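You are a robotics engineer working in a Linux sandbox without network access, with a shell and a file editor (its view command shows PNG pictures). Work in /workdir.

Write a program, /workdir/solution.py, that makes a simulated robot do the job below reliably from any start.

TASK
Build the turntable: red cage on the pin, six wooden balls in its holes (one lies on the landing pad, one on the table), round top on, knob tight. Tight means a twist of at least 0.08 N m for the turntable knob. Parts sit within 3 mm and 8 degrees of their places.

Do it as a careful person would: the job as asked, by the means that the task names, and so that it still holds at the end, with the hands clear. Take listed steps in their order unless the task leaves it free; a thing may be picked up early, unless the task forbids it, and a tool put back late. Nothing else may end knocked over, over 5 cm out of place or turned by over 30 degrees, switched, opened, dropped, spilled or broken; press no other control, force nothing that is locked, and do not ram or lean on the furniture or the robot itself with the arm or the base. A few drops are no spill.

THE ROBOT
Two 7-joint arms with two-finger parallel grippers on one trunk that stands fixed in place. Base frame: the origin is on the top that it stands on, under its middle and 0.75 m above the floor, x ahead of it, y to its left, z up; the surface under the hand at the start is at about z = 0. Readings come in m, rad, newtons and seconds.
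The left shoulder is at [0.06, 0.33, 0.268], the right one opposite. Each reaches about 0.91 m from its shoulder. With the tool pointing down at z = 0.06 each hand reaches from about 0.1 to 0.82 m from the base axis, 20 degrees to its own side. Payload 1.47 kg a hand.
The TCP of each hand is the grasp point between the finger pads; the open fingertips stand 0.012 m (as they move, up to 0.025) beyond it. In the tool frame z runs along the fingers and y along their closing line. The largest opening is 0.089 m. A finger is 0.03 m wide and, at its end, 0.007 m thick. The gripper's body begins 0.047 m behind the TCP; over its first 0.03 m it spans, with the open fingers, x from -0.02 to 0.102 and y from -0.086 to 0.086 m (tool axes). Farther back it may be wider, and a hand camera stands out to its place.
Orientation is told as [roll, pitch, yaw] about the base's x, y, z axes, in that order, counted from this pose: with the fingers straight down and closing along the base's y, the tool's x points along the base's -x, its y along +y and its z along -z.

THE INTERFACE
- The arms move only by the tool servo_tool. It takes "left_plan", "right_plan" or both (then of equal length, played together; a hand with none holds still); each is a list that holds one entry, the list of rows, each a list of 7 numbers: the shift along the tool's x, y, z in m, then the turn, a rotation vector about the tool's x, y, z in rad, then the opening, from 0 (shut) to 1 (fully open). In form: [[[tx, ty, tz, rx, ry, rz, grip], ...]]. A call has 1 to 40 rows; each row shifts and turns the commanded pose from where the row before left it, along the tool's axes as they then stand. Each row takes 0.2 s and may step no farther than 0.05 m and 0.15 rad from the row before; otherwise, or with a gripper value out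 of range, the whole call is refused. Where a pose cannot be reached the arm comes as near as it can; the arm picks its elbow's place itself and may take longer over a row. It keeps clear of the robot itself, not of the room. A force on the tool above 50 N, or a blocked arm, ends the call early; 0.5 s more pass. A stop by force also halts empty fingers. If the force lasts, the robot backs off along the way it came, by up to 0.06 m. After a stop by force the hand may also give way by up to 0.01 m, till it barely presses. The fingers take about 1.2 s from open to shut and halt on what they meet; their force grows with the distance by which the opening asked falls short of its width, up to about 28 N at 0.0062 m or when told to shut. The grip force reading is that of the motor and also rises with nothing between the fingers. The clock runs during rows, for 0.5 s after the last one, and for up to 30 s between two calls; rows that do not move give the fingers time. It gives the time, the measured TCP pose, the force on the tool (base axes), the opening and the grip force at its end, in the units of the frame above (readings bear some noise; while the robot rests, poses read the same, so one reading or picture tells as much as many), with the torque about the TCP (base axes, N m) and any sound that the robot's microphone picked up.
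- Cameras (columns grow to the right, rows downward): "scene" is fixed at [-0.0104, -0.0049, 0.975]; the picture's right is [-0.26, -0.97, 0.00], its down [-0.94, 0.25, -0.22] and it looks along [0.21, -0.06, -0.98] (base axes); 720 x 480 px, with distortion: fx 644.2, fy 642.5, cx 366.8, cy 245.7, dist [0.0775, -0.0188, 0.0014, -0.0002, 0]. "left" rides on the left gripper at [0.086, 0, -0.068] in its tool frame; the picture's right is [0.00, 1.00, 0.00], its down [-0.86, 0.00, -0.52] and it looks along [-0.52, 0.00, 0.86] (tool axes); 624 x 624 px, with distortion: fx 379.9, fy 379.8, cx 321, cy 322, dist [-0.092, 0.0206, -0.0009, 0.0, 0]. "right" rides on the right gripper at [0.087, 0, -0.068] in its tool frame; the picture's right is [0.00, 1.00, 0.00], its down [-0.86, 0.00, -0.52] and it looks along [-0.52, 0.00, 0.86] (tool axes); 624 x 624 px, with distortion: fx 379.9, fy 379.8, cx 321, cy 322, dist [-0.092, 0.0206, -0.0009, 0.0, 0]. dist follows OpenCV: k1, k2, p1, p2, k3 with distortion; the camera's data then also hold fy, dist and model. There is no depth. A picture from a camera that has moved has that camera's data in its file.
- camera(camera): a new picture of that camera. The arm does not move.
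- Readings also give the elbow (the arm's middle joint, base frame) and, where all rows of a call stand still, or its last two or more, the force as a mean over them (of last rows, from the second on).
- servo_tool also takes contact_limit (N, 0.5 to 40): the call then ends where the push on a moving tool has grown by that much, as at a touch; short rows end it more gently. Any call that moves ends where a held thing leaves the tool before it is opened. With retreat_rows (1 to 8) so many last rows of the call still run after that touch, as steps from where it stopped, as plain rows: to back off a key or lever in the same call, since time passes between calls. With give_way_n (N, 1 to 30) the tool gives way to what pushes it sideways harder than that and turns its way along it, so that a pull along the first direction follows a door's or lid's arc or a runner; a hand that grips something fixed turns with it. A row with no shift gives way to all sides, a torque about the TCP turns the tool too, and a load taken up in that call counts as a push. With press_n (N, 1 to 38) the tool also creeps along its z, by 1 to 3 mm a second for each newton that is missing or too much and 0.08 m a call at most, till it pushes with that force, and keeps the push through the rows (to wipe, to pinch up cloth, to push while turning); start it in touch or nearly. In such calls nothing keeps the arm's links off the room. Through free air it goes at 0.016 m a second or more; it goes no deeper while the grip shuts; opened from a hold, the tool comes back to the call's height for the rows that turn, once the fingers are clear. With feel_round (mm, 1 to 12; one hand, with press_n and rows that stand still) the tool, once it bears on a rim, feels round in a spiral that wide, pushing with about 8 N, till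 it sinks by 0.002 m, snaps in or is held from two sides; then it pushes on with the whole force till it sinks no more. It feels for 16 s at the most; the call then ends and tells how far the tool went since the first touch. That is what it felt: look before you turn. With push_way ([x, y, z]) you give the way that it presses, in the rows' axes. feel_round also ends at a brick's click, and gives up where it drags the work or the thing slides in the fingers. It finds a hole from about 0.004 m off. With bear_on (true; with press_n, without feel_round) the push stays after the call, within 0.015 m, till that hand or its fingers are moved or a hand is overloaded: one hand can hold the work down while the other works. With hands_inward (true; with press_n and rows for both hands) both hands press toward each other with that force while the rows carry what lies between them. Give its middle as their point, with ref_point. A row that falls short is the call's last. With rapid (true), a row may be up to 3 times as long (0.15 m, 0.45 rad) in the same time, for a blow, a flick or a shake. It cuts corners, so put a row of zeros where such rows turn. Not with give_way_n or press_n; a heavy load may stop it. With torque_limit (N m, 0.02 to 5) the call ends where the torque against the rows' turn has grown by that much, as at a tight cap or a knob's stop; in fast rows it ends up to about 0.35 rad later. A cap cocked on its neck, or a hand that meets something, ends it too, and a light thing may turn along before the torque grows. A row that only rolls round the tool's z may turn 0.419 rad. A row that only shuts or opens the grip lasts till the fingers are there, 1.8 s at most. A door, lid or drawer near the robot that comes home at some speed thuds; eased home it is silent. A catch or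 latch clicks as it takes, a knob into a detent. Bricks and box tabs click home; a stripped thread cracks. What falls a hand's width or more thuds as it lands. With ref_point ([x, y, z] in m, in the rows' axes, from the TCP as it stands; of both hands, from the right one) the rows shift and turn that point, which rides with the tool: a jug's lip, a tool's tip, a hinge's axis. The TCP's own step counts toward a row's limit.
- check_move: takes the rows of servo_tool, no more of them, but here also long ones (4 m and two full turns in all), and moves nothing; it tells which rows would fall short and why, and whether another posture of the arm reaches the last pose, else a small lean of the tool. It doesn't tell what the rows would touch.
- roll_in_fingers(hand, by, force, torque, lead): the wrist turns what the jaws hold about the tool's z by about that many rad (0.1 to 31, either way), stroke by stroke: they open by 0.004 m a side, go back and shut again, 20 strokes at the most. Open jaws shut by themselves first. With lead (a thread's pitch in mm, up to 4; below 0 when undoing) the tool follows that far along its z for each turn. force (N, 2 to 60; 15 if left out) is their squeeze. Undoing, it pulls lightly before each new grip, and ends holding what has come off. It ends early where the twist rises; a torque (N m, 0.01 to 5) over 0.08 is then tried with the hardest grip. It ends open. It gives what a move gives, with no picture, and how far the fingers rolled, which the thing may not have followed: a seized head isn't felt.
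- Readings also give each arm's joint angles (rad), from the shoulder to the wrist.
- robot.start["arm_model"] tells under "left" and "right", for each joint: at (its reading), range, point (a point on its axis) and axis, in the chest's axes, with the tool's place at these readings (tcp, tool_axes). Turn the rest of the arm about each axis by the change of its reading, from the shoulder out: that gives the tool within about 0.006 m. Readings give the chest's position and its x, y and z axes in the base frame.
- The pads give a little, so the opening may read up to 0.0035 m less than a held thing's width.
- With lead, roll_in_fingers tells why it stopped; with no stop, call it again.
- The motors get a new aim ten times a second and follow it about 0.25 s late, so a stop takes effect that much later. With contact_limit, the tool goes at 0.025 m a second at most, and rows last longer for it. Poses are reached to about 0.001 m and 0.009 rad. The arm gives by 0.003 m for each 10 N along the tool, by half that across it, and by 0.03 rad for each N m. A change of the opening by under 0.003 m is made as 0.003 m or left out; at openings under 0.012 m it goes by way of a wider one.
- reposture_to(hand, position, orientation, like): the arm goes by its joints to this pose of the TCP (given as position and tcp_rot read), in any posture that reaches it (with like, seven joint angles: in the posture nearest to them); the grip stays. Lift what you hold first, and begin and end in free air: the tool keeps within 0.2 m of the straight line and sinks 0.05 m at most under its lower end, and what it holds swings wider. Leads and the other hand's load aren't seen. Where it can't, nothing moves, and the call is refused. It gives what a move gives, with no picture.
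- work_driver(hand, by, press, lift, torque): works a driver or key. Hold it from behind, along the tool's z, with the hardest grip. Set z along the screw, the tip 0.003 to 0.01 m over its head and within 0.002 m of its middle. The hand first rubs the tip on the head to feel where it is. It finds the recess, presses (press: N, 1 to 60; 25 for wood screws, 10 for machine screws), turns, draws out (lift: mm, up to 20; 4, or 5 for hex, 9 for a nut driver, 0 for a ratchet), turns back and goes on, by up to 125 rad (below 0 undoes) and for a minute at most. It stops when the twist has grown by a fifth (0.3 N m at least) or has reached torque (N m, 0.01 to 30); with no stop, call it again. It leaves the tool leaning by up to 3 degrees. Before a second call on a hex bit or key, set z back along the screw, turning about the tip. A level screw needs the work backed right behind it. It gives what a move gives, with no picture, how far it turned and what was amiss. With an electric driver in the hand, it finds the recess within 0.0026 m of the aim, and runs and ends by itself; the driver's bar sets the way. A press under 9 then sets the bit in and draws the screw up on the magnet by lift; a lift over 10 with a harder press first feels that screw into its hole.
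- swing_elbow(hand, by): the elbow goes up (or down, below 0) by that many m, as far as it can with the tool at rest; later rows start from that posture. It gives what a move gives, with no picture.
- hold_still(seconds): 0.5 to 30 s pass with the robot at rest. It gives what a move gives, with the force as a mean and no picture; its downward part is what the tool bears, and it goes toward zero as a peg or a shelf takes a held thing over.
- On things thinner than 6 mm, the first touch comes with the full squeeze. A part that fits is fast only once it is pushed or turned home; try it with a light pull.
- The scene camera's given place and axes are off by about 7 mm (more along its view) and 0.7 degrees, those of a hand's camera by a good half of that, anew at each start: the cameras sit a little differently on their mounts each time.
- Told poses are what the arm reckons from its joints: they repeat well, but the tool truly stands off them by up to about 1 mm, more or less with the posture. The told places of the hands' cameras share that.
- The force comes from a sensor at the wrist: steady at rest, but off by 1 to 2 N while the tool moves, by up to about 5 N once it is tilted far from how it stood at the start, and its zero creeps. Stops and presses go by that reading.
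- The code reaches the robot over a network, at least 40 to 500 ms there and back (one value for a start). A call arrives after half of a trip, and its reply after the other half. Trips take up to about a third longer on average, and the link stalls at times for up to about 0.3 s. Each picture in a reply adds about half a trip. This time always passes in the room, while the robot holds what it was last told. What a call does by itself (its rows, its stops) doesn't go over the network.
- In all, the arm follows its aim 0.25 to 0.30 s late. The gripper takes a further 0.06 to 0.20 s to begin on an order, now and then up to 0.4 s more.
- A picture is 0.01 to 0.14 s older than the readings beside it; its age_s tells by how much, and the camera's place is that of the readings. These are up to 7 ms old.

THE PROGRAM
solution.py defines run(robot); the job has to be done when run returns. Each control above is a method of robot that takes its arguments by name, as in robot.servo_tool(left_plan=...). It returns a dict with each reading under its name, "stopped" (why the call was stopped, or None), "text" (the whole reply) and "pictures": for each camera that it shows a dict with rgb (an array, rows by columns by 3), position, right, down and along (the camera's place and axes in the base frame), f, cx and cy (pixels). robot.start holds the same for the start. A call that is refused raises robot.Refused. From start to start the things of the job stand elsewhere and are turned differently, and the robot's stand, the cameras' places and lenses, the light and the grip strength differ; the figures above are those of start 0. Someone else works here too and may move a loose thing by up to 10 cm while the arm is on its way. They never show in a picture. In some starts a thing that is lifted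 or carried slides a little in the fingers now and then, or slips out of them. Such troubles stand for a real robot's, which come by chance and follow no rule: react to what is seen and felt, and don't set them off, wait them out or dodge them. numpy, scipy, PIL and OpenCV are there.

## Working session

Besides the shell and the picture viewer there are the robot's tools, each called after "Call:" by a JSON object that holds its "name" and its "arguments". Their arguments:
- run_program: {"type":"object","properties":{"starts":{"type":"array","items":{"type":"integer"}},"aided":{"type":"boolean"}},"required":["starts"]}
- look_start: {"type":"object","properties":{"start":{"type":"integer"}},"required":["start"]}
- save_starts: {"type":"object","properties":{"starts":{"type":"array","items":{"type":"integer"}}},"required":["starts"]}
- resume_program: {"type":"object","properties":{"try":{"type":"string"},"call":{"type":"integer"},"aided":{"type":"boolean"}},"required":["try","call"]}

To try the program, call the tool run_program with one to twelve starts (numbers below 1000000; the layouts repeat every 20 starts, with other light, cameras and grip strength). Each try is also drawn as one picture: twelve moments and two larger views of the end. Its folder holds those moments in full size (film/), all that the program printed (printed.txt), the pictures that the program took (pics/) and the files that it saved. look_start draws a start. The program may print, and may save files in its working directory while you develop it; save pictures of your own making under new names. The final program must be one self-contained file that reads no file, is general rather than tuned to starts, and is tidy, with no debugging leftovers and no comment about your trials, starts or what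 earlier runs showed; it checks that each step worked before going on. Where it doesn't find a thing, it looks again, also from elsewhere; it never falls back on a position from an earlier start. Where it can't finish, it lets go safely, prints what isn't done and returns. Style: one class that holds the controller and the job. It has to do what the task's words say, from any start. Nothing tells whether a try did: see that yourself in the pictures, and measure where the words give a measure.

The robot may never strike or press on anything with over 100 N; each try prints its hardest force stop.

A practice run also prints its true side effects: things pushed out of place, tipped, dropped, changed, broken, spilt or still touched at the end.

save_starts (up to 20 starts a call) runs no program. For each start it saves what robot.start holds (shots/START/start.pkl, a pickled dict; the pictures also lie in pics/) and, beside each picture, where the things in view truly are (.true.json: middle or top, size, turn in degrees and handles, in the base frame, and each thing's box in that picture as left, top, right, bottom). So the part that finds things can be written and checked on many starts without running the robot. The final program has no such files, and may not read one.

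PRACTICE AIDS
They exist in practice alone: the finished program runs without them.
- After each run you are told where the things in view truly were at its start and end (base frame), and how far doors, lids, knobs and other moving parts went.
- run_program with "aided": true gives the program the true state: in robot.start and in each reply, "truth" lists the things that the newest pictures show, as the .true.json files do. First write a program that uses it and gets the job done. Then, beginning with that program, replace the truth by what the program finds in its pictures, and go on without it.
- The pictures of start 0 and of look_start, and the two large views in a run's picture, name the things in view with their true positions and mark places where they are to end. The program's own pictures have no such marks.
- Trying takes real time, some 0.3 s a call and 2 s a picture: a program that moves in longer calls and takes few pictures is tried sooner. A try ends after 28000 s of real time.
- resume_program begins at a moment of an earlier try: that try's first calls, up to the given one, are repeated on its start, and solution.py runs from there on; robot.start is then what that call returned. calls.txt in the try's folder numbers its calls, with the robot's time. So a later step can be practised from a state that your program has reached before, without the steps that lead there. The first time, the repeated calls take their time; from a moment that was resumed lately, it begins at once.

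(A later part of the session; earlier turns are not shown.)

Call:
{"name": "run_program", "arguments": {"starts": [600,602,603,606,607,609,613,617,618,619]}}

```text
start 600: the program ran to its end; ended at 870 s after 384 calls; force stops 0; side effects: none; picture: runs/025_start600/film.png
truly, at the start (base frame, m): ball cage middle [0.26, 0.048, 0.013], turned -78.0 degrees; wooden ball middle [0.212, -0.042, 0.014], turned -90.0 degrees; wooden ball middle [0.212, -0.086, 0.014], turned -90.0 degrees; wooden ball middle [0.26, -0.042, 0.014], turned 90.0 degrees; wooden ball middle [0.26, -0.086, 0.014], turned 90.0 degrees; wooden ball middle [0.445, -0.073, 0.028], turned -92.0 degrees; wooden ball middle [0.274, 0.158, 0.01], turned 93.0 degrees; round top middle [0.193, -0.379, 0.015], turned 178.0 degrees; turntable knob middle [0.319, -0.09, 0.012], turned -23.0 degrees; right arrow key middle [0.396, 0.202, 0.104], slid to -0.0 (shut 0.0, open 0.002); black banana plug middle [0.543, 0.208, 0.114], turned -55.0 degrees; right shift key middle [0.408, 0.225, 0.104], slid to -0.0 (shut 0.0, open 0.002); enter key middle [0.429, 0.235, 0.104], slid to -0.0 (shut 0.0, open 0.002); down arrow key middle [0.384, 0.219, 0.104], slid to -0.0 (shut 0.0, open 0.002); backslash key middle [0.451, 0.243, 0.104], slid to -0.0 (shut 0.0, open 0.002); red banana plug middle [0.562, 0.221, 0.114], turned -55.0 degrees
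truly, at the end (base frame, m): round top middle [0.26, -0.19, 0.066], turned -151.0 degrees; turntable knob middle [0.26, -0.19, 0.084], turned -164.0 degrees; left arrow key middle [0.361, 0.253, 0.104], slid to -0.0 (shut 0.0, open 0.002); space key middle [0.325, 0.305, 0.104], slid to -0.0 (shut 0.0, open 0.002); up arrow key middle [0.373, 0.236, 0.104], slid to -0.0 (shut 0.0, open 0.002); M key middle [0.361, 0.292, 0.104], slid to -0.0 (shut 0.0, open 0.002); comma key middle [0.371, 0.278, 0.104], slid to -0.0 (shut 0.0, open 0.002); N key middle [0.352, 0.306, 0.104], slid to -0.0 (shut 0.0, open 0.002); full stop key middle [0.38, 0.265, 0.104], slid to -0.0 (shut 0.0, open 0.002); down arrow key middle [0.384, 0.219, 0.104], slid to -0.0 (shut 0.0, open 0.002); B key middle [0.342, 0.319, 0.104], slid to -0.0 (shut 0.0, open 0.002); slash key middle [0.39, 0.251, 0.104], slid to -0.0 (shut 0.0, open 0.002); V key middle [0.333, 0.333, 0.104], slid to -0.0 (shut 0.0, open 0.002); K key middle [0.385, 0.298, 0.104], slid to -0.0 (shut 0.0, open 0.002); J key middle [0.375, 0.312, 0.104], slid to -0.0 (shut 0.0, open 0.002); right arrow key middle [0.396, 0.202, 0.104], slid to -0.0 (shut 0.0, open 0.002)
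truly, parts that move: right arrow key slides from 0 (shut) to 2 (open) mm: -0 at the start, -0 to -0 on the way, -0 at the end; right shift key slides from 0 (shut) to 2 (open) mm: -0 at the start, -0 to -0 on the way, -0 at the end; enter key slides from 0 (shut) to 2 (open) mm: -0 at the start, -0 to -0 on the way, -0 at the end; down arrow key slides from 0 (shut) to 2 (open) mm: -0 at the start, -0 to -0 on the way, -0 at the end; backslash key slides from 0 (shut) to 2 (open) mm: -0 at the start, -0 to -0 on the way, -0 at the end; left arrow key slides from 0 (shut) to 2 (open) mm: -0 at the start, -0 to -0 on the way, -0 at the end; space key slides from 0 (shut) to 2 (open) mm: -0 at the start, -0 to -0 on the way, -0 at the end; up arrow key slides from 0 (shut) to 2 (open) mm: -0 at the start, -0 to -0 on the way, -0 at the end
The turntable is built.

start 602: the program ran to its end; ended at 756 s after 388 calls; force stops 0; side effects: none; picture: runs/025_start602/film.png
truly, at the start (base frame, m): ball cage middle [0.31, 0.098, 0.013], turned -78.0 degrees; wooden ball middle [0.262, 0.008, 0.014], turned -90.0 degrees; wooden ball middle [0.262, -0.036, 0.014], turned -90.0 degrees; wooden ball middle [0.31, 0.008, 0.014], turned 90.0 degrees; wooden ball middle [0.31, -0.036, 0.014], turned 90.0 degrees; wooden ball middle [0.493, -0.016, 0.028], turned -86.0 degrees; wooden ball middle [0.344, 0.228, 0.01], turned 72.0 degrees; round top middle [0.21, -0.296, 0.012], turned 168.0 degrees; turntable knob middle [0.378, -0.032, 0.012], turned 142.0 degrees; right arrow key middle [0.446, 0.252, 0.104], slid to -0.0 (shut 0.0, open 0.002); down arrow key middle [0.434, 0.269, 0.104], slid to -0.0 (shut 0.0, open 0.002); up arrow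 key middle [0.423, 0.286, 0.104], slid to -0.0 (shut 0.0, open 0.002); left arrow key middle [0.411, 0.303, 0.104], slid to -0.0 (shut 0.0, open 0.002); right shift key middle [0.458, 0.275, 0.104], slid to -0.0 (shut 0.0, open 0.002); slash key middle [0.44, 0.301, 0.104], slid to -0.0 (shut 0.0, open 0.002); full stop key middle [0.43, 0.315, 0.104], slid to -0.0 (shut 0.0, open 0.002)
truly, at the end (base frame, m): ball cage middle [0.31, -0.141, 0.047], turned -79.0 degrees; round top middle [0.311, -0.141, 0.066], turned 168.0 degrees; turntable knob middle [0.31, -0.141, 0.084], turned 15.0 degrees; P key middle [0.47, 0.337, 0.104], slid to -0.0 (shut 0.0, open 0.002); 0 key middle [0.484, 0.357, 0.104], slid to -0.0 (shut 0.0, open 0.002); minus key middle [0.493, 0.343, 0.104], slid to -0.0 (shut 0.0, open 0.002); equals key middle [0.503, 0.33, 0.104], slid to -0.0 (shut 0.0, open 0.002); delete key middle [0.517, 0.309, 0.104], slid to -0.0 (shut 0.0, open 0.002); yellow ball middle [0.282, -0.555, 0.019], turned -90.0 degrees; green ball middle [0.29, -0.537, 0.019], turned 90.0 degrees; red ball middle [0.3, -0.563, 0.019], turned 90.0 degrees; blue ball middle [0.308, -0.545, 0.019], turned 90.0 degrees; ball dish middle [0.295, -0.55, 0.018], turned -90.0 degrees; craft stick middle [0.245, -0.45, 0.001], turned -78.0 degrees; black banana plug middle [0.593, 0.258, 0.114], turned -55.0 degrees; marker pen middle [0.39, -0.655, 0.009], turned -15.0 degrees
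truly, parts that move: right arrow key slides from 0 (shut) to 2 (open) mm: -0 at the start, -0 to -0 on the way, -0 at the end; down arrow key slides from 0 (shut) to 2 (open) mm: -0 at the start, -0 to -0 on the way, -0 at the end; up arrow key slides from 0 (shut) to 2 (open) mm: -0 at the start, -0 to -0 on the way, -0 at the end; left arrow key slides from 0 (shut) to 2 (open) mm: -0 at the start, -0 to -0 on the way, -0 at the end; right shift key slides from 0 (shut) to 2 (open) mm: -0 at the start, -0 to -0 on the way, -0 at the end; slash key slides from 0 (shut) to 2 (open) mm: -0 at the start, -0 to -0 on the way, -0 at the end; full stop key slides from 0 (shut) to 2 (open) mm: -0 at the start, -0 to -0 on the way, -0 at the end; space key slides from 0 (shut) to 2 (open) mm: -0 at the start, -0 to -0 on the way, -0 at the end
The turntable is built.

start 603: the program ran to its end; ended at 701 s after 375 calls; force stops 0; side effects: none; picture: runs/025_start603/film.png
truly, at the start (base frame, m): ball cage middle [0.31, 0.098, 0.013], turned -78.0 degrees; wooden ball middle [0.262, 0.008, 0.014], turned -90.0 degrees; wooden ball middle [0.262, -0.036, 0.014], turned -90.0 degrees; wooden ball middle [0.31, 0.008, 0.014], turned 90.0 degrees; wooden ball middle [0.31, -0.036, 0.014], turned 90.0 degrees; wooden ball middle [0.487, 0.01, 0.028], turned -89.0 degrees; wooden ball middle [0.348, 0.242, 0.01], turned 100.0 degrees; round top middle [0.291, -0.297, 0.019], turned -77.0 degrees; turntable knob middle [0.36, -0.014, 0.012], turned -90.0 degrees; right arrow key middle [0.446, 0.252, 0.104], slid to -0.0 (shut 0.0, open 0.002); down arrow key middle [0.435, 0.269, 0.104], slid to -0.0 (shut 0.0, open 0.002); up arrow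 key middle [0.423, 0.286, 0.104], slid to -0.0 (shut 0.0, open 0.002); right shift key middle [0.458, 0.275, 0.104], slid to -0.0 (shut 0.0, open 0.002); left arrow key middle [0.411, 0.303, 0.104], slid to -0.0 (shut 0.0, open 0.002); slash key middle [0.44, 0.301, 0.104], slid to -0.0 (shut 0.0, open 0.002); enter key middle [0.479, 0.285, 0.104], slid to -0.0 (shut 0.0, open 0.002)
truly, at the end (base frame, m): ball cage middle [0.311, -0.141, 0.047], turned -78.0 degrees; round top middle [0.311, -0.14, 0.066], turned -66.0 degrees; turntable knob middle [0.311, -0.14, 0.084], turned 139.0 degrees; right arrow key middle [0.446, 0.252, 0.104], slid to -0.0 (shut 0.0, open 0.002); right shift key middle [0.458, 0.275, 0.104], slid to -0.0 (shut 0.0, open 0.002); enter key middle [0.479, 0.285, 0.104], slid to -0.0 (shut 0.0, open 0.002); carrying handle middle [0.377, 0.292, 0.043], turned to 0.0 degrees (shut 0.0, open 90.0); backslash key middle [0.501, 0.293, 0.104], slid to -0.0 (shut 0.0, open 0.002); delete key middle [0.517, 0.309, 0.104], slid to -0.0 (shut 0.0, open 0.002); yellow ball middle [0.282, -0.555, 0.019], turned -90.0 degrees; green ball middle [0.289, -0.537, 0.019], turned 90.0 degrees; red ball middle [0.3, -0.563, 0.019], turned 90.0 degrees; blue ball middle [0.308, -0.545, 0.019], turned 90.0 degrees; ball dish middle [0.295, -0.55, 0.018], turned -90.0 degrees; black banana plug middle [0.593, 0.258, 0.114], turned -55.0 degrees; craft stick middle [0.245, -0.45, 0.001], turned -78.0 degrees
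truly, parts that move: right arrow key slides from 0 (shut) to 2 (open) mm: -0 at the start, -0 to -0 on the way, -0 at the end; down arrow key slides from 0 (shut) to 2 (open) mm: -0 at the start, -0 to -0 on the way, -0 at the end; up arrow key slides from 0 (shut) to 2 (open) mm: -0 at the start, -0 to -0 on the way, -0 at the end; right shift key slides from 0 (shut) to 2 (open) mm: -0 at the start, -0 to -0 on the way, -0 at the end; left arrow key slides from 0 (shut) to 2 (open) mm: -0 at the start, -0 to -0 on the way, -0 at the end; slash key slides from 0 (shut) to 2 (open) mm: -0 at the start, -0 to -0 on the way, -0 at the end; enter key slides from 0 (shut) to 2 (open) mm: -0 at the start, -0 to -0 on the way, -0 at the end; space key slides from 0 (shut) to 2 (open) mm: -0 at the start, -0 to -0 on the way, -0 at the end
The turntable is built.

start 606: the program ran to its end; ended at 719 s after 393 calls; force stops 0; side effects: none; picture: runs/025_start606/film.png
truly, at the start (base frame, m): ball cage middle [0.31, 0.098, 0.013], turned -78.0 degrees; wooden ball middle [0.262, 0.008, 0.014], turned -90.0 degrees; wooden ball middle [0.262, -0.036, 0.014], turned -90.0 degrees; wooden ball middle [0.31, 0.008, 0.014], turned 90.0 degrees; wooden ball middle [0.31, -0.036, 0.014], turned 90.0 degrees; wooden ball middle [0.465, -0.018, 0.028], turned -89.0 degrees; wooden ball middle [0.355, 0.254, 0.01], turned 74.0 degrees; round top middle [0.254, -0.355, 0.015], turned 92.0 degrees; turntable knob middle [0.36, -0.014, 0.012], turned -90.0 degrees; right arrow key middle [0.446, 0.252, 0.104], slid to -0.0 (shut 0.0, open 0.002); down arrow key middle [0.435, 0.269, 0.104], slid to -0.0 (shut 0.0, open 0.002); right shift key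 middle [0.458, 0.275, 0.104], slid to -0.0 (shut 0.0, open 0.002); up arrow key middle [0.423, 0.286, 0.104], slid to -0.0 (shut 0.0, open 0.002); enter key middle [0.479, 0.285, 0.104], slid to -0.0 (shut 0.0, open 0.002); slash key middle [0.44, 0.301, 0.104], slid to -0.0 (shut 0.0, open 0.002); left arrow key middle [0.411, 0.303, 0.104], slid to -0.0 (shut 0.0, open 0.002)
truly, at the end (base frame, m): ball cage middle [0.31, -0.14, 0.047], turned -79.0 degrees; round top middle [0.31, -0.14, 0.066], turned 141.0 degrees; turntable knob middle [0.31, -0.14, 0.084], turned 82.0 degrees; left arrow key middle [0.411, 0.303, 0.104], slid to -0.0 (shut 0.0, open 0.002); up arrow key middle [0.423, 0.286, 0.104], slid to -0.0 (shut 0.0, open 0.002); down arrow key middle [0.435, 0.269, 0.104], slid to -0.0 (shut 0.0, open 0.002); right arrow key middle [0.446, 0.252, 0.104], slid to -0.0 (shut 0.0, open 0.002); comma key middle [0.421, 0.328, 0.104], slid to -0.0 (shut 0.0, open 0.002); full stop key middle [0.43, 0.315, 0.104], slid to -0.0 (shut 0.0, open 0.002); M key middle [0.411, 0.342, 0.104], slid to -0.0 (shut 0.0, open 0.002); slash key middle [0.44, 0.301, 0.104], slid to -0.0 (shut 0.0, open 0.002); right shift key middle [0.458, 0.275, 0.104], slid to -0.0 (shut 0.0, open 0.002); L key middle [0.444, 0.334, 0.104], slid to -0.0 (shut 0.0, open 0.002); K key middle [0.435, 0.348, 0.104], slid to -0.0 (shut 0.0, open 0.002); semicolon key middle [0.454, 0.321, 0.104], slid to -0.0 (shut 0.0, open 0.002); J key middle [0.425, 0.362, 0.104], slid to -0.0 (shut 0.0, open 0.002)
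truly, parts that move: right arrow key slides from 0 (shut) to 2 (open) mm: -0 at the start, -0 to -0 on the way, -0 at the end; down arrow key slides from 0 (shut) to 2 (open) mm: -0 at the start, -0 to -0 on the way, -0 at the end; right shift key slides from 0 (shut) to 2 (open) mm: -0 at the start, -0 to -0 on the way, -0 at the end; up arrow key slides from 0 (shut) to 2 (open) mm: -0 at the start, -0 to -0 on the way, -0 at the end; enter key slides from 0 (shut) to 2 (open) mm: -0 at the start, -0 to -0 on the way, -0 at the end; slash key slides from 0 (shut) to 2 (open) mm: -0 at the start, -0 to -0 on the way, -0 at the end; left arrow key slides from 0 (shut) to 2 (open) mm: -0 at the start, -0 to -0 on the way, -0 at the end; space key slides from 0 (shut) to 2 (open) mm: -0 at the start, -0 to -0 on the way, -0 at the end
The turntable is built.

start 607: the program ran to its end; ended at 736 s after 369 calls; force stops 0; side effects: none; picture: runs/025_start607/film.png
truly, at the start (base frame, m): ball cage middle [0.26, 0.048, 0.013], turned -78.0 degrees; wooden ball middle [0.212, -0.042, 0.014], turned -90.0 degrees; wooden ball middle [0.212, -0.086, 0.014], turned -90.0 degrees; wooden ball middle [0.26, -0.042, 0.014], turned 90.0 degrees; wooden ball middle [0.26, -0.086, 0.014], turned 90.0 degrees; wooden ball middle [0.424, 0.007, 0.028], turned -90.0 degrees; wooden ball middle [0.266, 0.179, 0.01], turned 58.0 degrees; round top middle [0.196, -0.405, 0.015], turned -112.0 degrees; turntable knob middle [0.335, -0.073, 0.012], turned 165.0 degrees; cardboard ball run middle [0.507, -0.219, 0.105], turned -90.0 degrees; right arrow key middle [0.396, 0.202, 0.104], slid to -0.0 (shut 0.0, open 0.002); down arrow key middle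 [0.384, 0.219, 0.104], slid to -0.0 (shut 0.0, open 0.002); right shift key middle [0.408, 0.225, 0.104], slid to -0.0 (shut 0.0, open 0.002); up arrow key middle [0.373, 0.236, 0.104], slid to -0.0 (shut 0.0, open 0.002); enter key middle [0.429, 0.235, 0.104], slid to -0.0 (shut 0.0, open 0.002); slash key middle [0.39, 0.251, 0.104], slid to -0.0 (shut 0.0, open 0.002)
truly, at the end (base frame, m): ball cage middle [0.261, -0.191, 0.047], turned -69.0 degrees; round top middle [0.261, -0.191, 0.066], turned -63.0 degrees; turntable knob middle [0.26, -0.191, 0.084], turned 25.0 degrees; left arrow key middle [0.361, 0.253, 0.104], slid to -0.0 (shut 0.0, open 0.002); space key middle [0.325, 0.305, 0.104], slid to -0.0 (shut 0.0, open 0.002); up arrow key middle [0.373, 0.236, 0.104], slid to -0.0 (shut 0.0, open 0.002); M key middle [0.361, 0.292, 0.104], slid to -0.0 (shut 0.0, open 0.002); comma key middle [0.371, 0.278, 0.104], slid to -0.0 (shut 0.0, open 0.002); N key middle [0.352, 0.306, 0.104], slid to -0.0 (shut 0.0, open 0.002); full stop key middle [0.38, 0.265, 0.104], slid to -0.0 (shut 0.0, open 0.002); down arrow key middle [0.384, 0.219, 0.104], slid to -0.0 (shut 0.0, open 0.002); B key middle [0.342, 0.319, 0.104], slid to -0.0 (shut 0.0, open 0.002); slash key middle [0.39, 0.251, 0.104], slid to -0.0 (shut 0.0, open 0.002); V key middle [0.333, 0.333, 0.104], slid to -0.0 (shut 0.0, open 0.002); K key middle [0.385, 0.298, 0.104], slid to -0.0 (shut 0.0, open 0.002); J key middle [0.375, 0.312, 0.104], slid to -0.0 (shut 0.0, open 0.002)
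truly, parts that move: right arrow key slides from 0 (shut) to 2 (open) mm: -0 at the start, -0 to -0 on the way, -0 at the end; down arrow key slides from 0 (shut) to 2 (open) mm: -0 at the start, -0 to -0 on the way, -0 at the end; right shift key slides from 0 (shut) to 2 (open) mm: -0 at the start, -0 to -0 on the way, -0 at the end; up arrow key slides from 0 (shut) to 2 (open) mm: -0 at the start, -0 to -0 on the way, -0 at the end; enter key slides from 0 (shut) to 2 (open) mm: -0 at the start, -0 to -0 on the way, -0 at the end; slash key slides from 0 (shut) to 2 (open) mm: -0 at the start, -0 to -0 on the way, -0 at the end; left arrow key slides from 0 (shut) to 2 (open) mm: -0 at the start, -0 to -0 on the way, -0 at the end; space key slides from 0 (shut) to 2 (open) mm: -0 at the start, -0 to -0 on the way, -0 at the end
The turntable is built.

start 609: the program ran to its end; ended at 817 s after 370 calls; force stops 0; side effects: none; picture: runs/025_start609/film.png
truly, at the start (base frame, m): ball cage middle [0.31, 0.098, 0.013], turned -78.0 degrees; wooden ball middle [0.262, 0.008, 0.014], turned -90.0 degrees; wooden ball middle [0.262, -0.036, 0.014], turned -90.0 degrees; wooden ball middle [0.31, 0.008, 0.014], turned 90.0 degrees; wooden ball middle [0.31, -0.036, 0.014], turned 90.0 degrees; wooden ball middle [0.507, 0.017, 0.028], turned -92.0 degrees; wooden ball middle [0.302, 0.195, 0.01], turned 81.0 degrees; round top middle [0.22, -0.276, 0.012], turned -101.0 degrees; turntable knob middle [0.386, -0.034, 0.012], turned -179.0 degrees; right arrow key middle [0.446, 0.252, 0.104], slid to -0.0 (shut 0.0, open 0.002); down arrow key middle [0.434, 0.269, 0.104], slid to -0.0 (shut 0.0, open 0.002); up arrow key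 middle [0.423, 0.286, 0.104], slid to -0.0 (shut 0.0, open 0.002); right shift key middle [0.458, 0.275, 0.104], slid to -0.0 (shut 0.0, open 0.002); left arrow key middle [0.411, 0.303, 0.104], slid to -0.0 (shut 0.0, open 0.002); slash key middle [0.44, 0.301, 0.104], slid to -0.0 (shut 0.0, open 0.002); enter key middle [0.479, 0.285, 0.104], slid to -0.0 (shut 0.0, open 0.002)
truly, at the end (base frame, m): round top middle [0.311, -0.14, 0.066], turned -91.0 degrees; turntable knob middle [0.311, -0.14, 0.084], turned 50.0 degrees; carrying handle middle [0.377, 0.292, 0.043], turned to 0.0 degrees (shut 0.0, open 90.0); yellow ball middle [0.282, -0.555, 0.019], turned -90.0 degrees; green ball middle [0.29, -0.537, 0.019], turned 90.0 degrees; red ball middle [0.3, -0.563, 0.019], turned 90.0 degrees; blue ball middle [0.308, -0.545, 0.019], turned 90.0 degrees; ball dish middle [0.295, -0.55, 0.018], turned -90.0 degrees; craft stick middle [0.245, -0.45, 0.001], turned -78.0 degrees; marker pen middle [0.39, -0.655, 0.009], turned -15.0 degrees; case computer middle [0.521, 0.393, 0.057], turned -55.0 degrees; breadboard middle [0.628, 0.158, 0.012], turned -123.0 degrees
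truly, parts that move: right arrow key slides from 0 (shut) to 2 (open) mm: -0 at the start, -0 to -0 on the way, -0 at the end; down arrow key slides from 0 (shut) to 2 (open) mm: -0 at the start, -0 to -0 on the way, -0 at the end; up arrow key slides from 0 (shut) to 2 (open) mm: -0 at the start, -0 to -0 on the way, -0 at the end; right shift key slides from 0 (shut) to 2 (open) mm: -0 at the start, -0 to -0 on the way, -0 at the end; left arrow key slides from 0 (shut) to 2 (open) mm: -0 at the start, -0 to -0 on the way, -0 at the end; slash key slides from 0 (shut) to 2 (open) mm: -0 at the start, -0 to -0 on the way, -0 at the end; enter key slides from 0 (shut) to 2 (open) mm: -0 at the start, -0 to -0 on the way, -0 at the end; space key slides from 0 (shut) to 2 (open) mm: -0 at the start, -0 to -0 on the way, -0 at the end
The turntable is built.

start 613: the program ran to its end; ended at 695 s after 373 calls; force stops 0; side effects: none; picture: runs/025_start613/film.png
truly, at the start (base frame, m): ball cage middle [0.26, 0.098, 0.013], turned -78.0 degrees; wooden ball middle [0.212, 0.008, 0.014], turned -90.0 degrees; wooden ball middle [0.212, -0.036, 0.014], turned -90.0 degrees; wooden ball middle [0.26, 0.008, 0.014], turned 90.0 degrees; wooden ball middle [0.26, -0.036, 0.014], turned 90.0 degrees; wooden ball middle [0.429, 0.013, 0.028], turned -89.0 degrees; wooden ball middle [0.285, 0.251, 0.01], turned 104.0 degrees; round top middle [0.226, -0.318, 0.018], turned 146.0 degrees; turntable knob middle [0.301, -0.038, 0.012], turned -84.0 degrees; cardboard ball run middle [0.514, -0.213, 0.105], turned -89.0 degrees; enter key middle [0.429, 0.285, 0.104], slid to -0.0 (shut 0.0, open 0.002); right shift key middle [0.408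, 0.275, 0.104], slid to -0.0 (shut 0.0, open 0.002); right arrow key middle [0.396, 0.252, 0.104], slid to -0.0 (shut 0.0, open 0.002); backslash key middle [0.451, 0.293, 0.104], slid to -0.0 (shut 0.0, open 0.002); black banana plug middle [0.543, 0.258, 0.114], turned -55.0 degrees; down arrow key middle [0.385, 0.269, 0.104], slid to -0.0 (shut 0.0, open 0.002)
truly, at the end (base frame, m): round top middle [0.26, -0.14, 0.066], turned 175.0 degrees; turntable knob middle [0.26, -0.14, 0.084], turned 135.0 degrees; up arrow key middle [0.373, 0.286, 0.104], slid to -0.0 (shut 0.0, open 0.002); left arrow key middle [0.361, 0.303, 0.104], slid to -0.0 (shut 0.0, open 0.002); down arrow key middle [0.385, 0.269, 0.104], slid to -0.0 (shut 0.0, open 0.002); right arrow key middle [0.396, 0.252, 0.104], slid to -0.0 (shut 0.0, open 0.002); slash key middle [0.39, 0.301, 0.104], slid to -0.0 (shut 0.0, open 0.002); full stop key middle [0.38, 0.315, 0.104], slid to -0.0 (shut 0.0, open 0.002); comma key middle [0.371, 0.328, 0.104], slid to -0.0 (shut 0.0, open 0.002); right shift key middle [0.408, 0.275, 0.104], slid to -0.0 (shut 0.0, open 0.002); space key middle [0.325, 0.355, 0.104], slid to -0.0 (shut 0.0, open 0.002); M key middle [0.361, 0.342, 0.104], slid to -0.0 (shut 0.0, open 0.002); N key middle [0.352, 0.356, 0.104], slid to -0.0 (shut 0.0, open 0.002); semicolon key middle [0.404, 0.321, 0.104], slid to -0.0 (shut 0.0, open 0.002); apostrophe key middle [0.413, 0.307, 0.104], slid to -0.0 (shut 0.0, open 0.002); L key middle [0.394, 0.334, 0.104], slid to -0.0 (shut 0.0, open 0.002)
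truly, parts that move: enter key slides from 0 (shut) to 2 (open) mm: -0 at the start, -0 to -0 on the way, -0 at the end; right shift key slides from 0 (shut) to 2 (open) mm: -0 at the start, -0 to -0 on the way, -0 at the end; right arrow key slides from 0 (shut) to 2 (open) mm: -0 at the start, -0 to -0 on the way, -0 at the end; backslash key slides from 0 (shut) to 2 (open) mm: -0 at the start, -0 to -0 on the way, -0 at the end; down arrow key slides from 0 (shut) to 2 (open) mm: -0 at the start, -0 to -0 on the way, -0 at the end; up arrow key slides from 0 (shut) to 2 (open) mm: -0 at the start, -0 to -0 on the way, -0 at the end; left arrow key slides from 0 (shut) to 2 (open) mm: -0 at the start, -0 to -0 on the way, -0 at the end; slash key slides from 0 (shut) to 2 (open) mm: -0 at the start, -0 to -0 on the way, -0 at the end
The turntable is built.

start 617: the program ran to its end; ended at 806 s after 381 calls; force stops 0; side effects: none; picture: runs/025_start617/film.png
truly, at the start (base frame, m): ball cage middle [0.21, 0.048, 0.013], turned -78.0 degrees; wooden ball middle [0.162, -0.042, 0.014], turned -90.0 degrees; wooden ball middle [0.162, -0.086, 0.014], turned -90.0 degrees; wooden ball middle [0.21, -0.042, 0.014], turned 90.0 degrees; wooden ball middle [0.21, -0.086, 0.014], turned 90.0 degrees; wooden ball middle [0.39, -0.036, 0.028], turned -89.0 degrees; wooden ball middle [0.21, 0.173, 0.01], turned 121.0 degrees; round top middle [0.197, -0.379, 0.018], turned 39.0 degrees; turntable knob middle [0.26, -0.064, 0.012], turned -90.0 degrees; cardboard ball run middle [0.477, -0.262, 0.105], turned -89.0 degrees; right arrow key middle [0.346, 0.202, 0.104], slid to -0.0 (shut 0.0, open 0.002); right shift key middle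 [0.358, 0.225, 0.104], slid to -0.0 (shut 0.0, open 0.002); down arrow key middle [0.334, 0.219, 0.104], slid to -0.0 (shut 0.0, open 0.002); black banana plug middle [0.493, 0.208, 0.114], turned -55.0 degrees; enter key middle [0.379, 0.235, 0.104], slid to -0.0 (shut 0.0, open 0.002); backslash key middle [0.401, 0.243, 0.104], slid to -0.0 (shut 0.0, open 0.002)
truly, at the end (base frame, m): ball cage middle [0.211, -0.191, 0.047], turned -78.0 degrees; round top middle [0.211, -0.19, 0.066], turned 90.0 degrees; turntable knob middle [0.211, -0.19, 0.084], turned 130.0 degrees; right arrow key middle [0.346, 0.202, 0.104], slid to -0.0 (shut 0.0, open 0.002); space key middle [0.275, 0.305, 0.104], slid to -0.0 (shut 0.0, open 0.002); alt key middle [0.239, 0.356, 0.104], slid to -0.0 (shut 0.0, open 0.002); fn key middle [0.227, 0.373, 0.104], slid to -0.0 (shut 0.0, open 0.002); carrying handle middle [0.277, 0.242, 0.043], turned to 0.0 degrees (shut 0.0, open 90.0); ctrl key middle [0.215, 0.39, 0.104], slid to -0.0 (shut 0.0, open 0.002); case computer middle [0.421, 0.343, 0.057], turned -55.0 degrees; blue ball middle [0.208, -0.595, 0.019], turned 90.0 degrees; green ball middle [0.19, -0.587, 0.019], turned 90.0 degrees; red ball middle [0.2, -0.613, 0.019], turned 90.0 degrees; yellow ball middle [0.182, -0.605, 0.019], turned -90.0 degrees; ball dish middle [0.195, -0.6, 0.018], turned -90.0 degrees; craft stick middle [0.145, -0.5, 0.001], turned -78.0 degrees
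truly, parts that move: right arrow key slides from 0 (shut) to 2 (open) mm: -0 at the start, -0 to -0 on the way, -0 at the end; right shift key slides from 0 (shut) to 2 (open) mm: -0 at the start, -0 to -0 on the way, -0 at the end; down arrow key slides from 0 (shut) to 2 (open) mm: -0 at the start, -0 to -0 on the way, -0 at the end; enter key slides from 0 (shut) to 2 (open) mm: -0 at the start, -0 to -0 on the way, -0 at the end; backslash key slides from 0 (shut) to 2 (open) mm: -0 at the start, -0 to -0 on the way, -0 at the end; left arrow key slides from 0 (shut) to 2 (open) mm: -0 at the start, -0 to -0 on the way, -0 at the end; up arrow key slides from 0 (shut) to 2 (open) mm: -0 at the start, -0 to -0 on the way, -0 at the end; full stop key slides from 0 (shut) to 2 (open) mm: -0 at the start, -0 to -0 on the way, -0 at the end
The turntable is built.

start 618: the program ran to its end; ended at 703 s after 371 calls; force stops 0; side effects: none; picture: runs/025_start618/film.png
truly, at the start (base frame, m): ball cage middle [0.26, 0.048, 0.013], turned -78.0 degrees; wooden ball middle [0.212, -0.042, 0.014], turned -90.0 degrees; wooden ball middle [0.212, -0.086, 0.014], turned -90.0 degrees; wooden ball middle [0.26, -0.042, 0.014], turned 90.0 degrees; wooden ball middle [0.26, -0.086, 0.014], turned 90.0 degrees; wooden ball middle [0.427, -0.049, 0.028], turned -89.0 degrees; wooden ball middle [0.299, 0.147, 0.01], turned 72.0 degrees; round top middle [0.242, -0.379, 0.018], turned -153.0 degrees; turntable knob middle [0.31, -0.064, 0.012], turned -90.0 degrees; cardboard ball run middle [0.513, -0.274, 0.105], turned -89.0 degrees; right arrow key middle [0.396, 0.202, 0.104], slid to -0.0 (shut 0.0, open 0.002); down arrow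 key middle [0.384, 0.219, 0.104], slid to -0.0 (shut 0.0, open 0.002); right shift key middle [0.408, 0.225, 0.104], slid to -0.0 (shut 0.0, open 0.002); up arrow key middle [0.373, 0.236, 0.104], slid to -0.0 (shut 0.0, open 0.002); enter key middle [0.429, 0.235, 0.104], slid to -0.0 (shut 0.0, open 0.002); slash key middle [0.39, 0.251, 0.104], slid to -0.0 (shut 0.0, open 0.002)
truly, at the end (base frame, m): round top middle [0.26, -0.191, 0.066], turned -103.0 degrees; turntable knob middle [0.26, -0.191, 0.084], turned 129.0 degrees; left arrow key middle [0.361, 0.253, 0.104], slid to -0.0 (shut 0.0, open 0.002); space key middle [0.325, 0.305, 0.104], slid to -0.0 (shut 0.0, open 0.002); up arrow key middle [0.373, 0.236, 0.104], slid to -0.0 (shut 0.0, open 0.002); M key middle [0.361, 0.292, 0.104], slid to -0.0 (shut 0.0, open 0.002); comma key middle [0.371, 0.278, 0.104], slid to -0.0 (shut 0.0, open 0.002); N key middle [0.352, 0.306, 0.104], slid to -0.0 (shut 0.0, open 0.002); full stop key middle [0.38, 0.265, 0.104], slid to -0.0 (shut 0.0, open 0.002); down arrow key middle [0.384, 0.219, 0.104], slid to -0.0 (shut 0.0, open 0.002); slash key middle [0.39, 0.251, 0.104], slid to -0.0 (shut 0.0, open 0.002); V key middle [0.333, 0.333, 0.104], slid to -0.0 (shut 0.0, open 0.002); K key middle [0.385, 0.298, 0.104], slid to -0.0 (shut 0.0, open 0.002); J key middle [0.375, 0.312, 0.104], slid to -0.0 (shut 0.0, open 0.002); right arrow key middle [0.396, 0.202, 0.104], slid to -0.0 (shut 0.0, open 0.002); L key middle [0.394, 0.284, 0.104], slid to -0.0 (shut 0.0, open 0.002)
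truly, parts that move: right arrow key slides from 0 (shut) to 2 (open) mm: -0 at the start, -0 to -0 on the way, -0 at the end; down arrow key slides from 0 (shut) to 2 (open) mm: -0 at the start, -0 to -0 on the way, -0 at the end; right shift key slides from 0 (shut) to 2 (open) mm: -0 at the start, -0 to -0 on the way, -0 at the end; up arrow key slides from 0 (shut) to 2 (open) mm: -0 at the start, -0 to -0 on the way, -0 at the end; enter key slides from 0 (shut) to 2 (open) mm: -0 at the start, -0 to -0 on the way, -0 at the end; slash key slides from 0 (shut) to 2 (open) mm: -0 at the start, -0 to -0 on the way, -0 at the end; left arrow key slides from 0 (shut) to 2 (open) mm: -0 at the start, -0 to -0 on the way, -0 at the end; space key slides from 0 (shut) to 2 (open) mm: -0 at the start, -0 to -0 on the way, -0 at the end
The turntable is built.

start 619: the program ran to its end; ended at 968 s after 447 calls; force stops 0; side effects: none; picture: runs/025_start619/film.png
truly, at the start (base frame, m): ball cage middle [0.21, -0.002, 0.013], turned -78.0 degrees; wooden ball middle [0.162, -0.092, 0.014], turned -90.0 degrees; wooden ball middle [0.162, -0.136, 0.014], turned -90.0 degrees; wooden ball middle [0.21, -0.092, 0.014], turned 90.0 degrees; wooden ball middle [0.21, -0.136, 0.014], turned 90.0 degrees; wooden ball middle [0.404, -0.074, 0.028], turned -89.0 degrees; wooden ball middle [0.227, 0.145, 0.01], turned 76.0 degrees; round top middle [0.232, -0.435, 0.017], turned 110.0 degrees; turntable knob middle [0.284, -0.118, 0.012], turned -172.0 degrees; cardboard ball run middle [0.49, -0.3, 0.105], turned -89.0 degrees; black banana plug middle [0.493, 0.158, 0.114], turned -55.0 degrees; red banana plug middle [0.512, 0.171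, 0.114], turned -55.0 degrees; short black jumper wire middle [0.543, 0.08, 0.06]; green signal wire middle [0.551, 0.139, 0.097]; green signal wire middle [0.537, 0.145, 0.088]; short white jumper wire middle [0.541, 0.078, 0.048]
truly, at the end (base frame, m): ball cage middle [0.209, -0.24, 0.047], turned -79.0 degrees; round top middle [0.21, -0.24, 0.066], turned 169.0 degrees; turntable knob middle [0.21, -0.24, 0.084], turned 37.0 degrees; space key middle [0.275, 0.255, 0.104], slid to -0.0 (shut 0.0, open 0.002); left arrow key middle [0.311, 0.203, 0.104], slid to -0.0 (shut 0.0, open 0.002); full stop key middle [0.33, 0.215, 0.104], slid to -0.0 (shut 0.0, open 0.002); slash key middle [0.34, 0.201, 0.104], slid to -0.0 (shut 0.0, open 0.002); up arrow key middle [0.323, 0.186, 0.104], slid to -0.0 (shut 0.0, open 0.002); down arrow key middle [0.334, 0.169, 0.104], slid to -0.0 (shut 0.0, open 0.002); right shift key middle [0.358, 0.175, 0.104], slid to -0.0 (shut 0.0, open 0.002); right bracket key middle [0.389, 0.21, 0.104], slid to -0.0 (shut 0.0, open 0.002); enter key middle [0.379, 0.185, 0.104], slid to -0.0 (shut 0.0, open 0.002); right arrow key middle [0.346, 0.152, 0.104], slid to -0.0 (shut 0.0, open 0.002); backslash key middle [0.401, 0.193, 0.104], slid to -0.0 (shut 0.0, open 0.002); delete key middle [0.417, 0.209, 0.104], slid to -0.0 (shut 0.0, open 0.002); carrying handle middle [0.277, 0.192, 0.043], turned to 0.0 degrees (shut 0.0, open 90.0)
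truly, parts that move: down arrow key slides from 0 (shut) to 2 (open) mm: -0 at the start, -0 to -0 on the way, -0 at the end; right shift key slides from 0 (shut) to 2 (open) mm: -0 at the start, -0 to -0 on the way, -0 at the end; enter key slides from 0 (shut) to 2 (open) mm: -0 at the start, -0 to -0 on the way, -0 at the end; right arrow key slides from 0 (shut) to 2 (open) mm: -0 at the start, -0 to -0 on the way, -0 at the end; backslash key slides from 0 (shut) to 2 (open) mm: -0 at the start, -0 to -0 on the way, -0 at the end; delete key slides from 0 (shut) to 2 (open) mm: -0 at the start, -0 to -0 on the way, -0 at the end; carrying handle turns from 0 (shut) to 90 (open) degrees: 0 at the start, 0 to 0 on the way, 0 at the end; up arrow key slides from 0 (shut) to 2 (open) mm: -0 at the start, -0 to -0 on the way, -0 at the end
The turntable is built.
```

```bash
cd /workdir && cmp main.py solution.py && echo same; ls runs | tail -15; for d in runs/025_*; do echo "== $d"; cat $d/printed.txt; grep -c . $d/calls.txt; grep -i -E "left the tool|slip|thud" $d/calls.txt | cut -c1-250; done
```

```text
same
023_start552
023_start554
023_start555
023_start556
024_start556
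025_start600
025_start602
025_start603
025_start606
025_start607
025_start609
025_start613
025_start617
025_start618
025_start619
== runs/025_start600
The turntable is built.
384
== runs/025_start602
The turntable is built.
388
== runs/025_start603
The turntable is built.
375
== runs/025_start606
The turntable is built.
393
== runs/025_start607
The turntable is built.
369
== runs/025_start609
The turntable is built.
370
== runs/025_start613
The turntable is built.
373
== runs/025_start617
The turntable is built.
381
== runs/025_start618
The turntable is built.
371
== runs/025_start619
The turntable is built.
447
```

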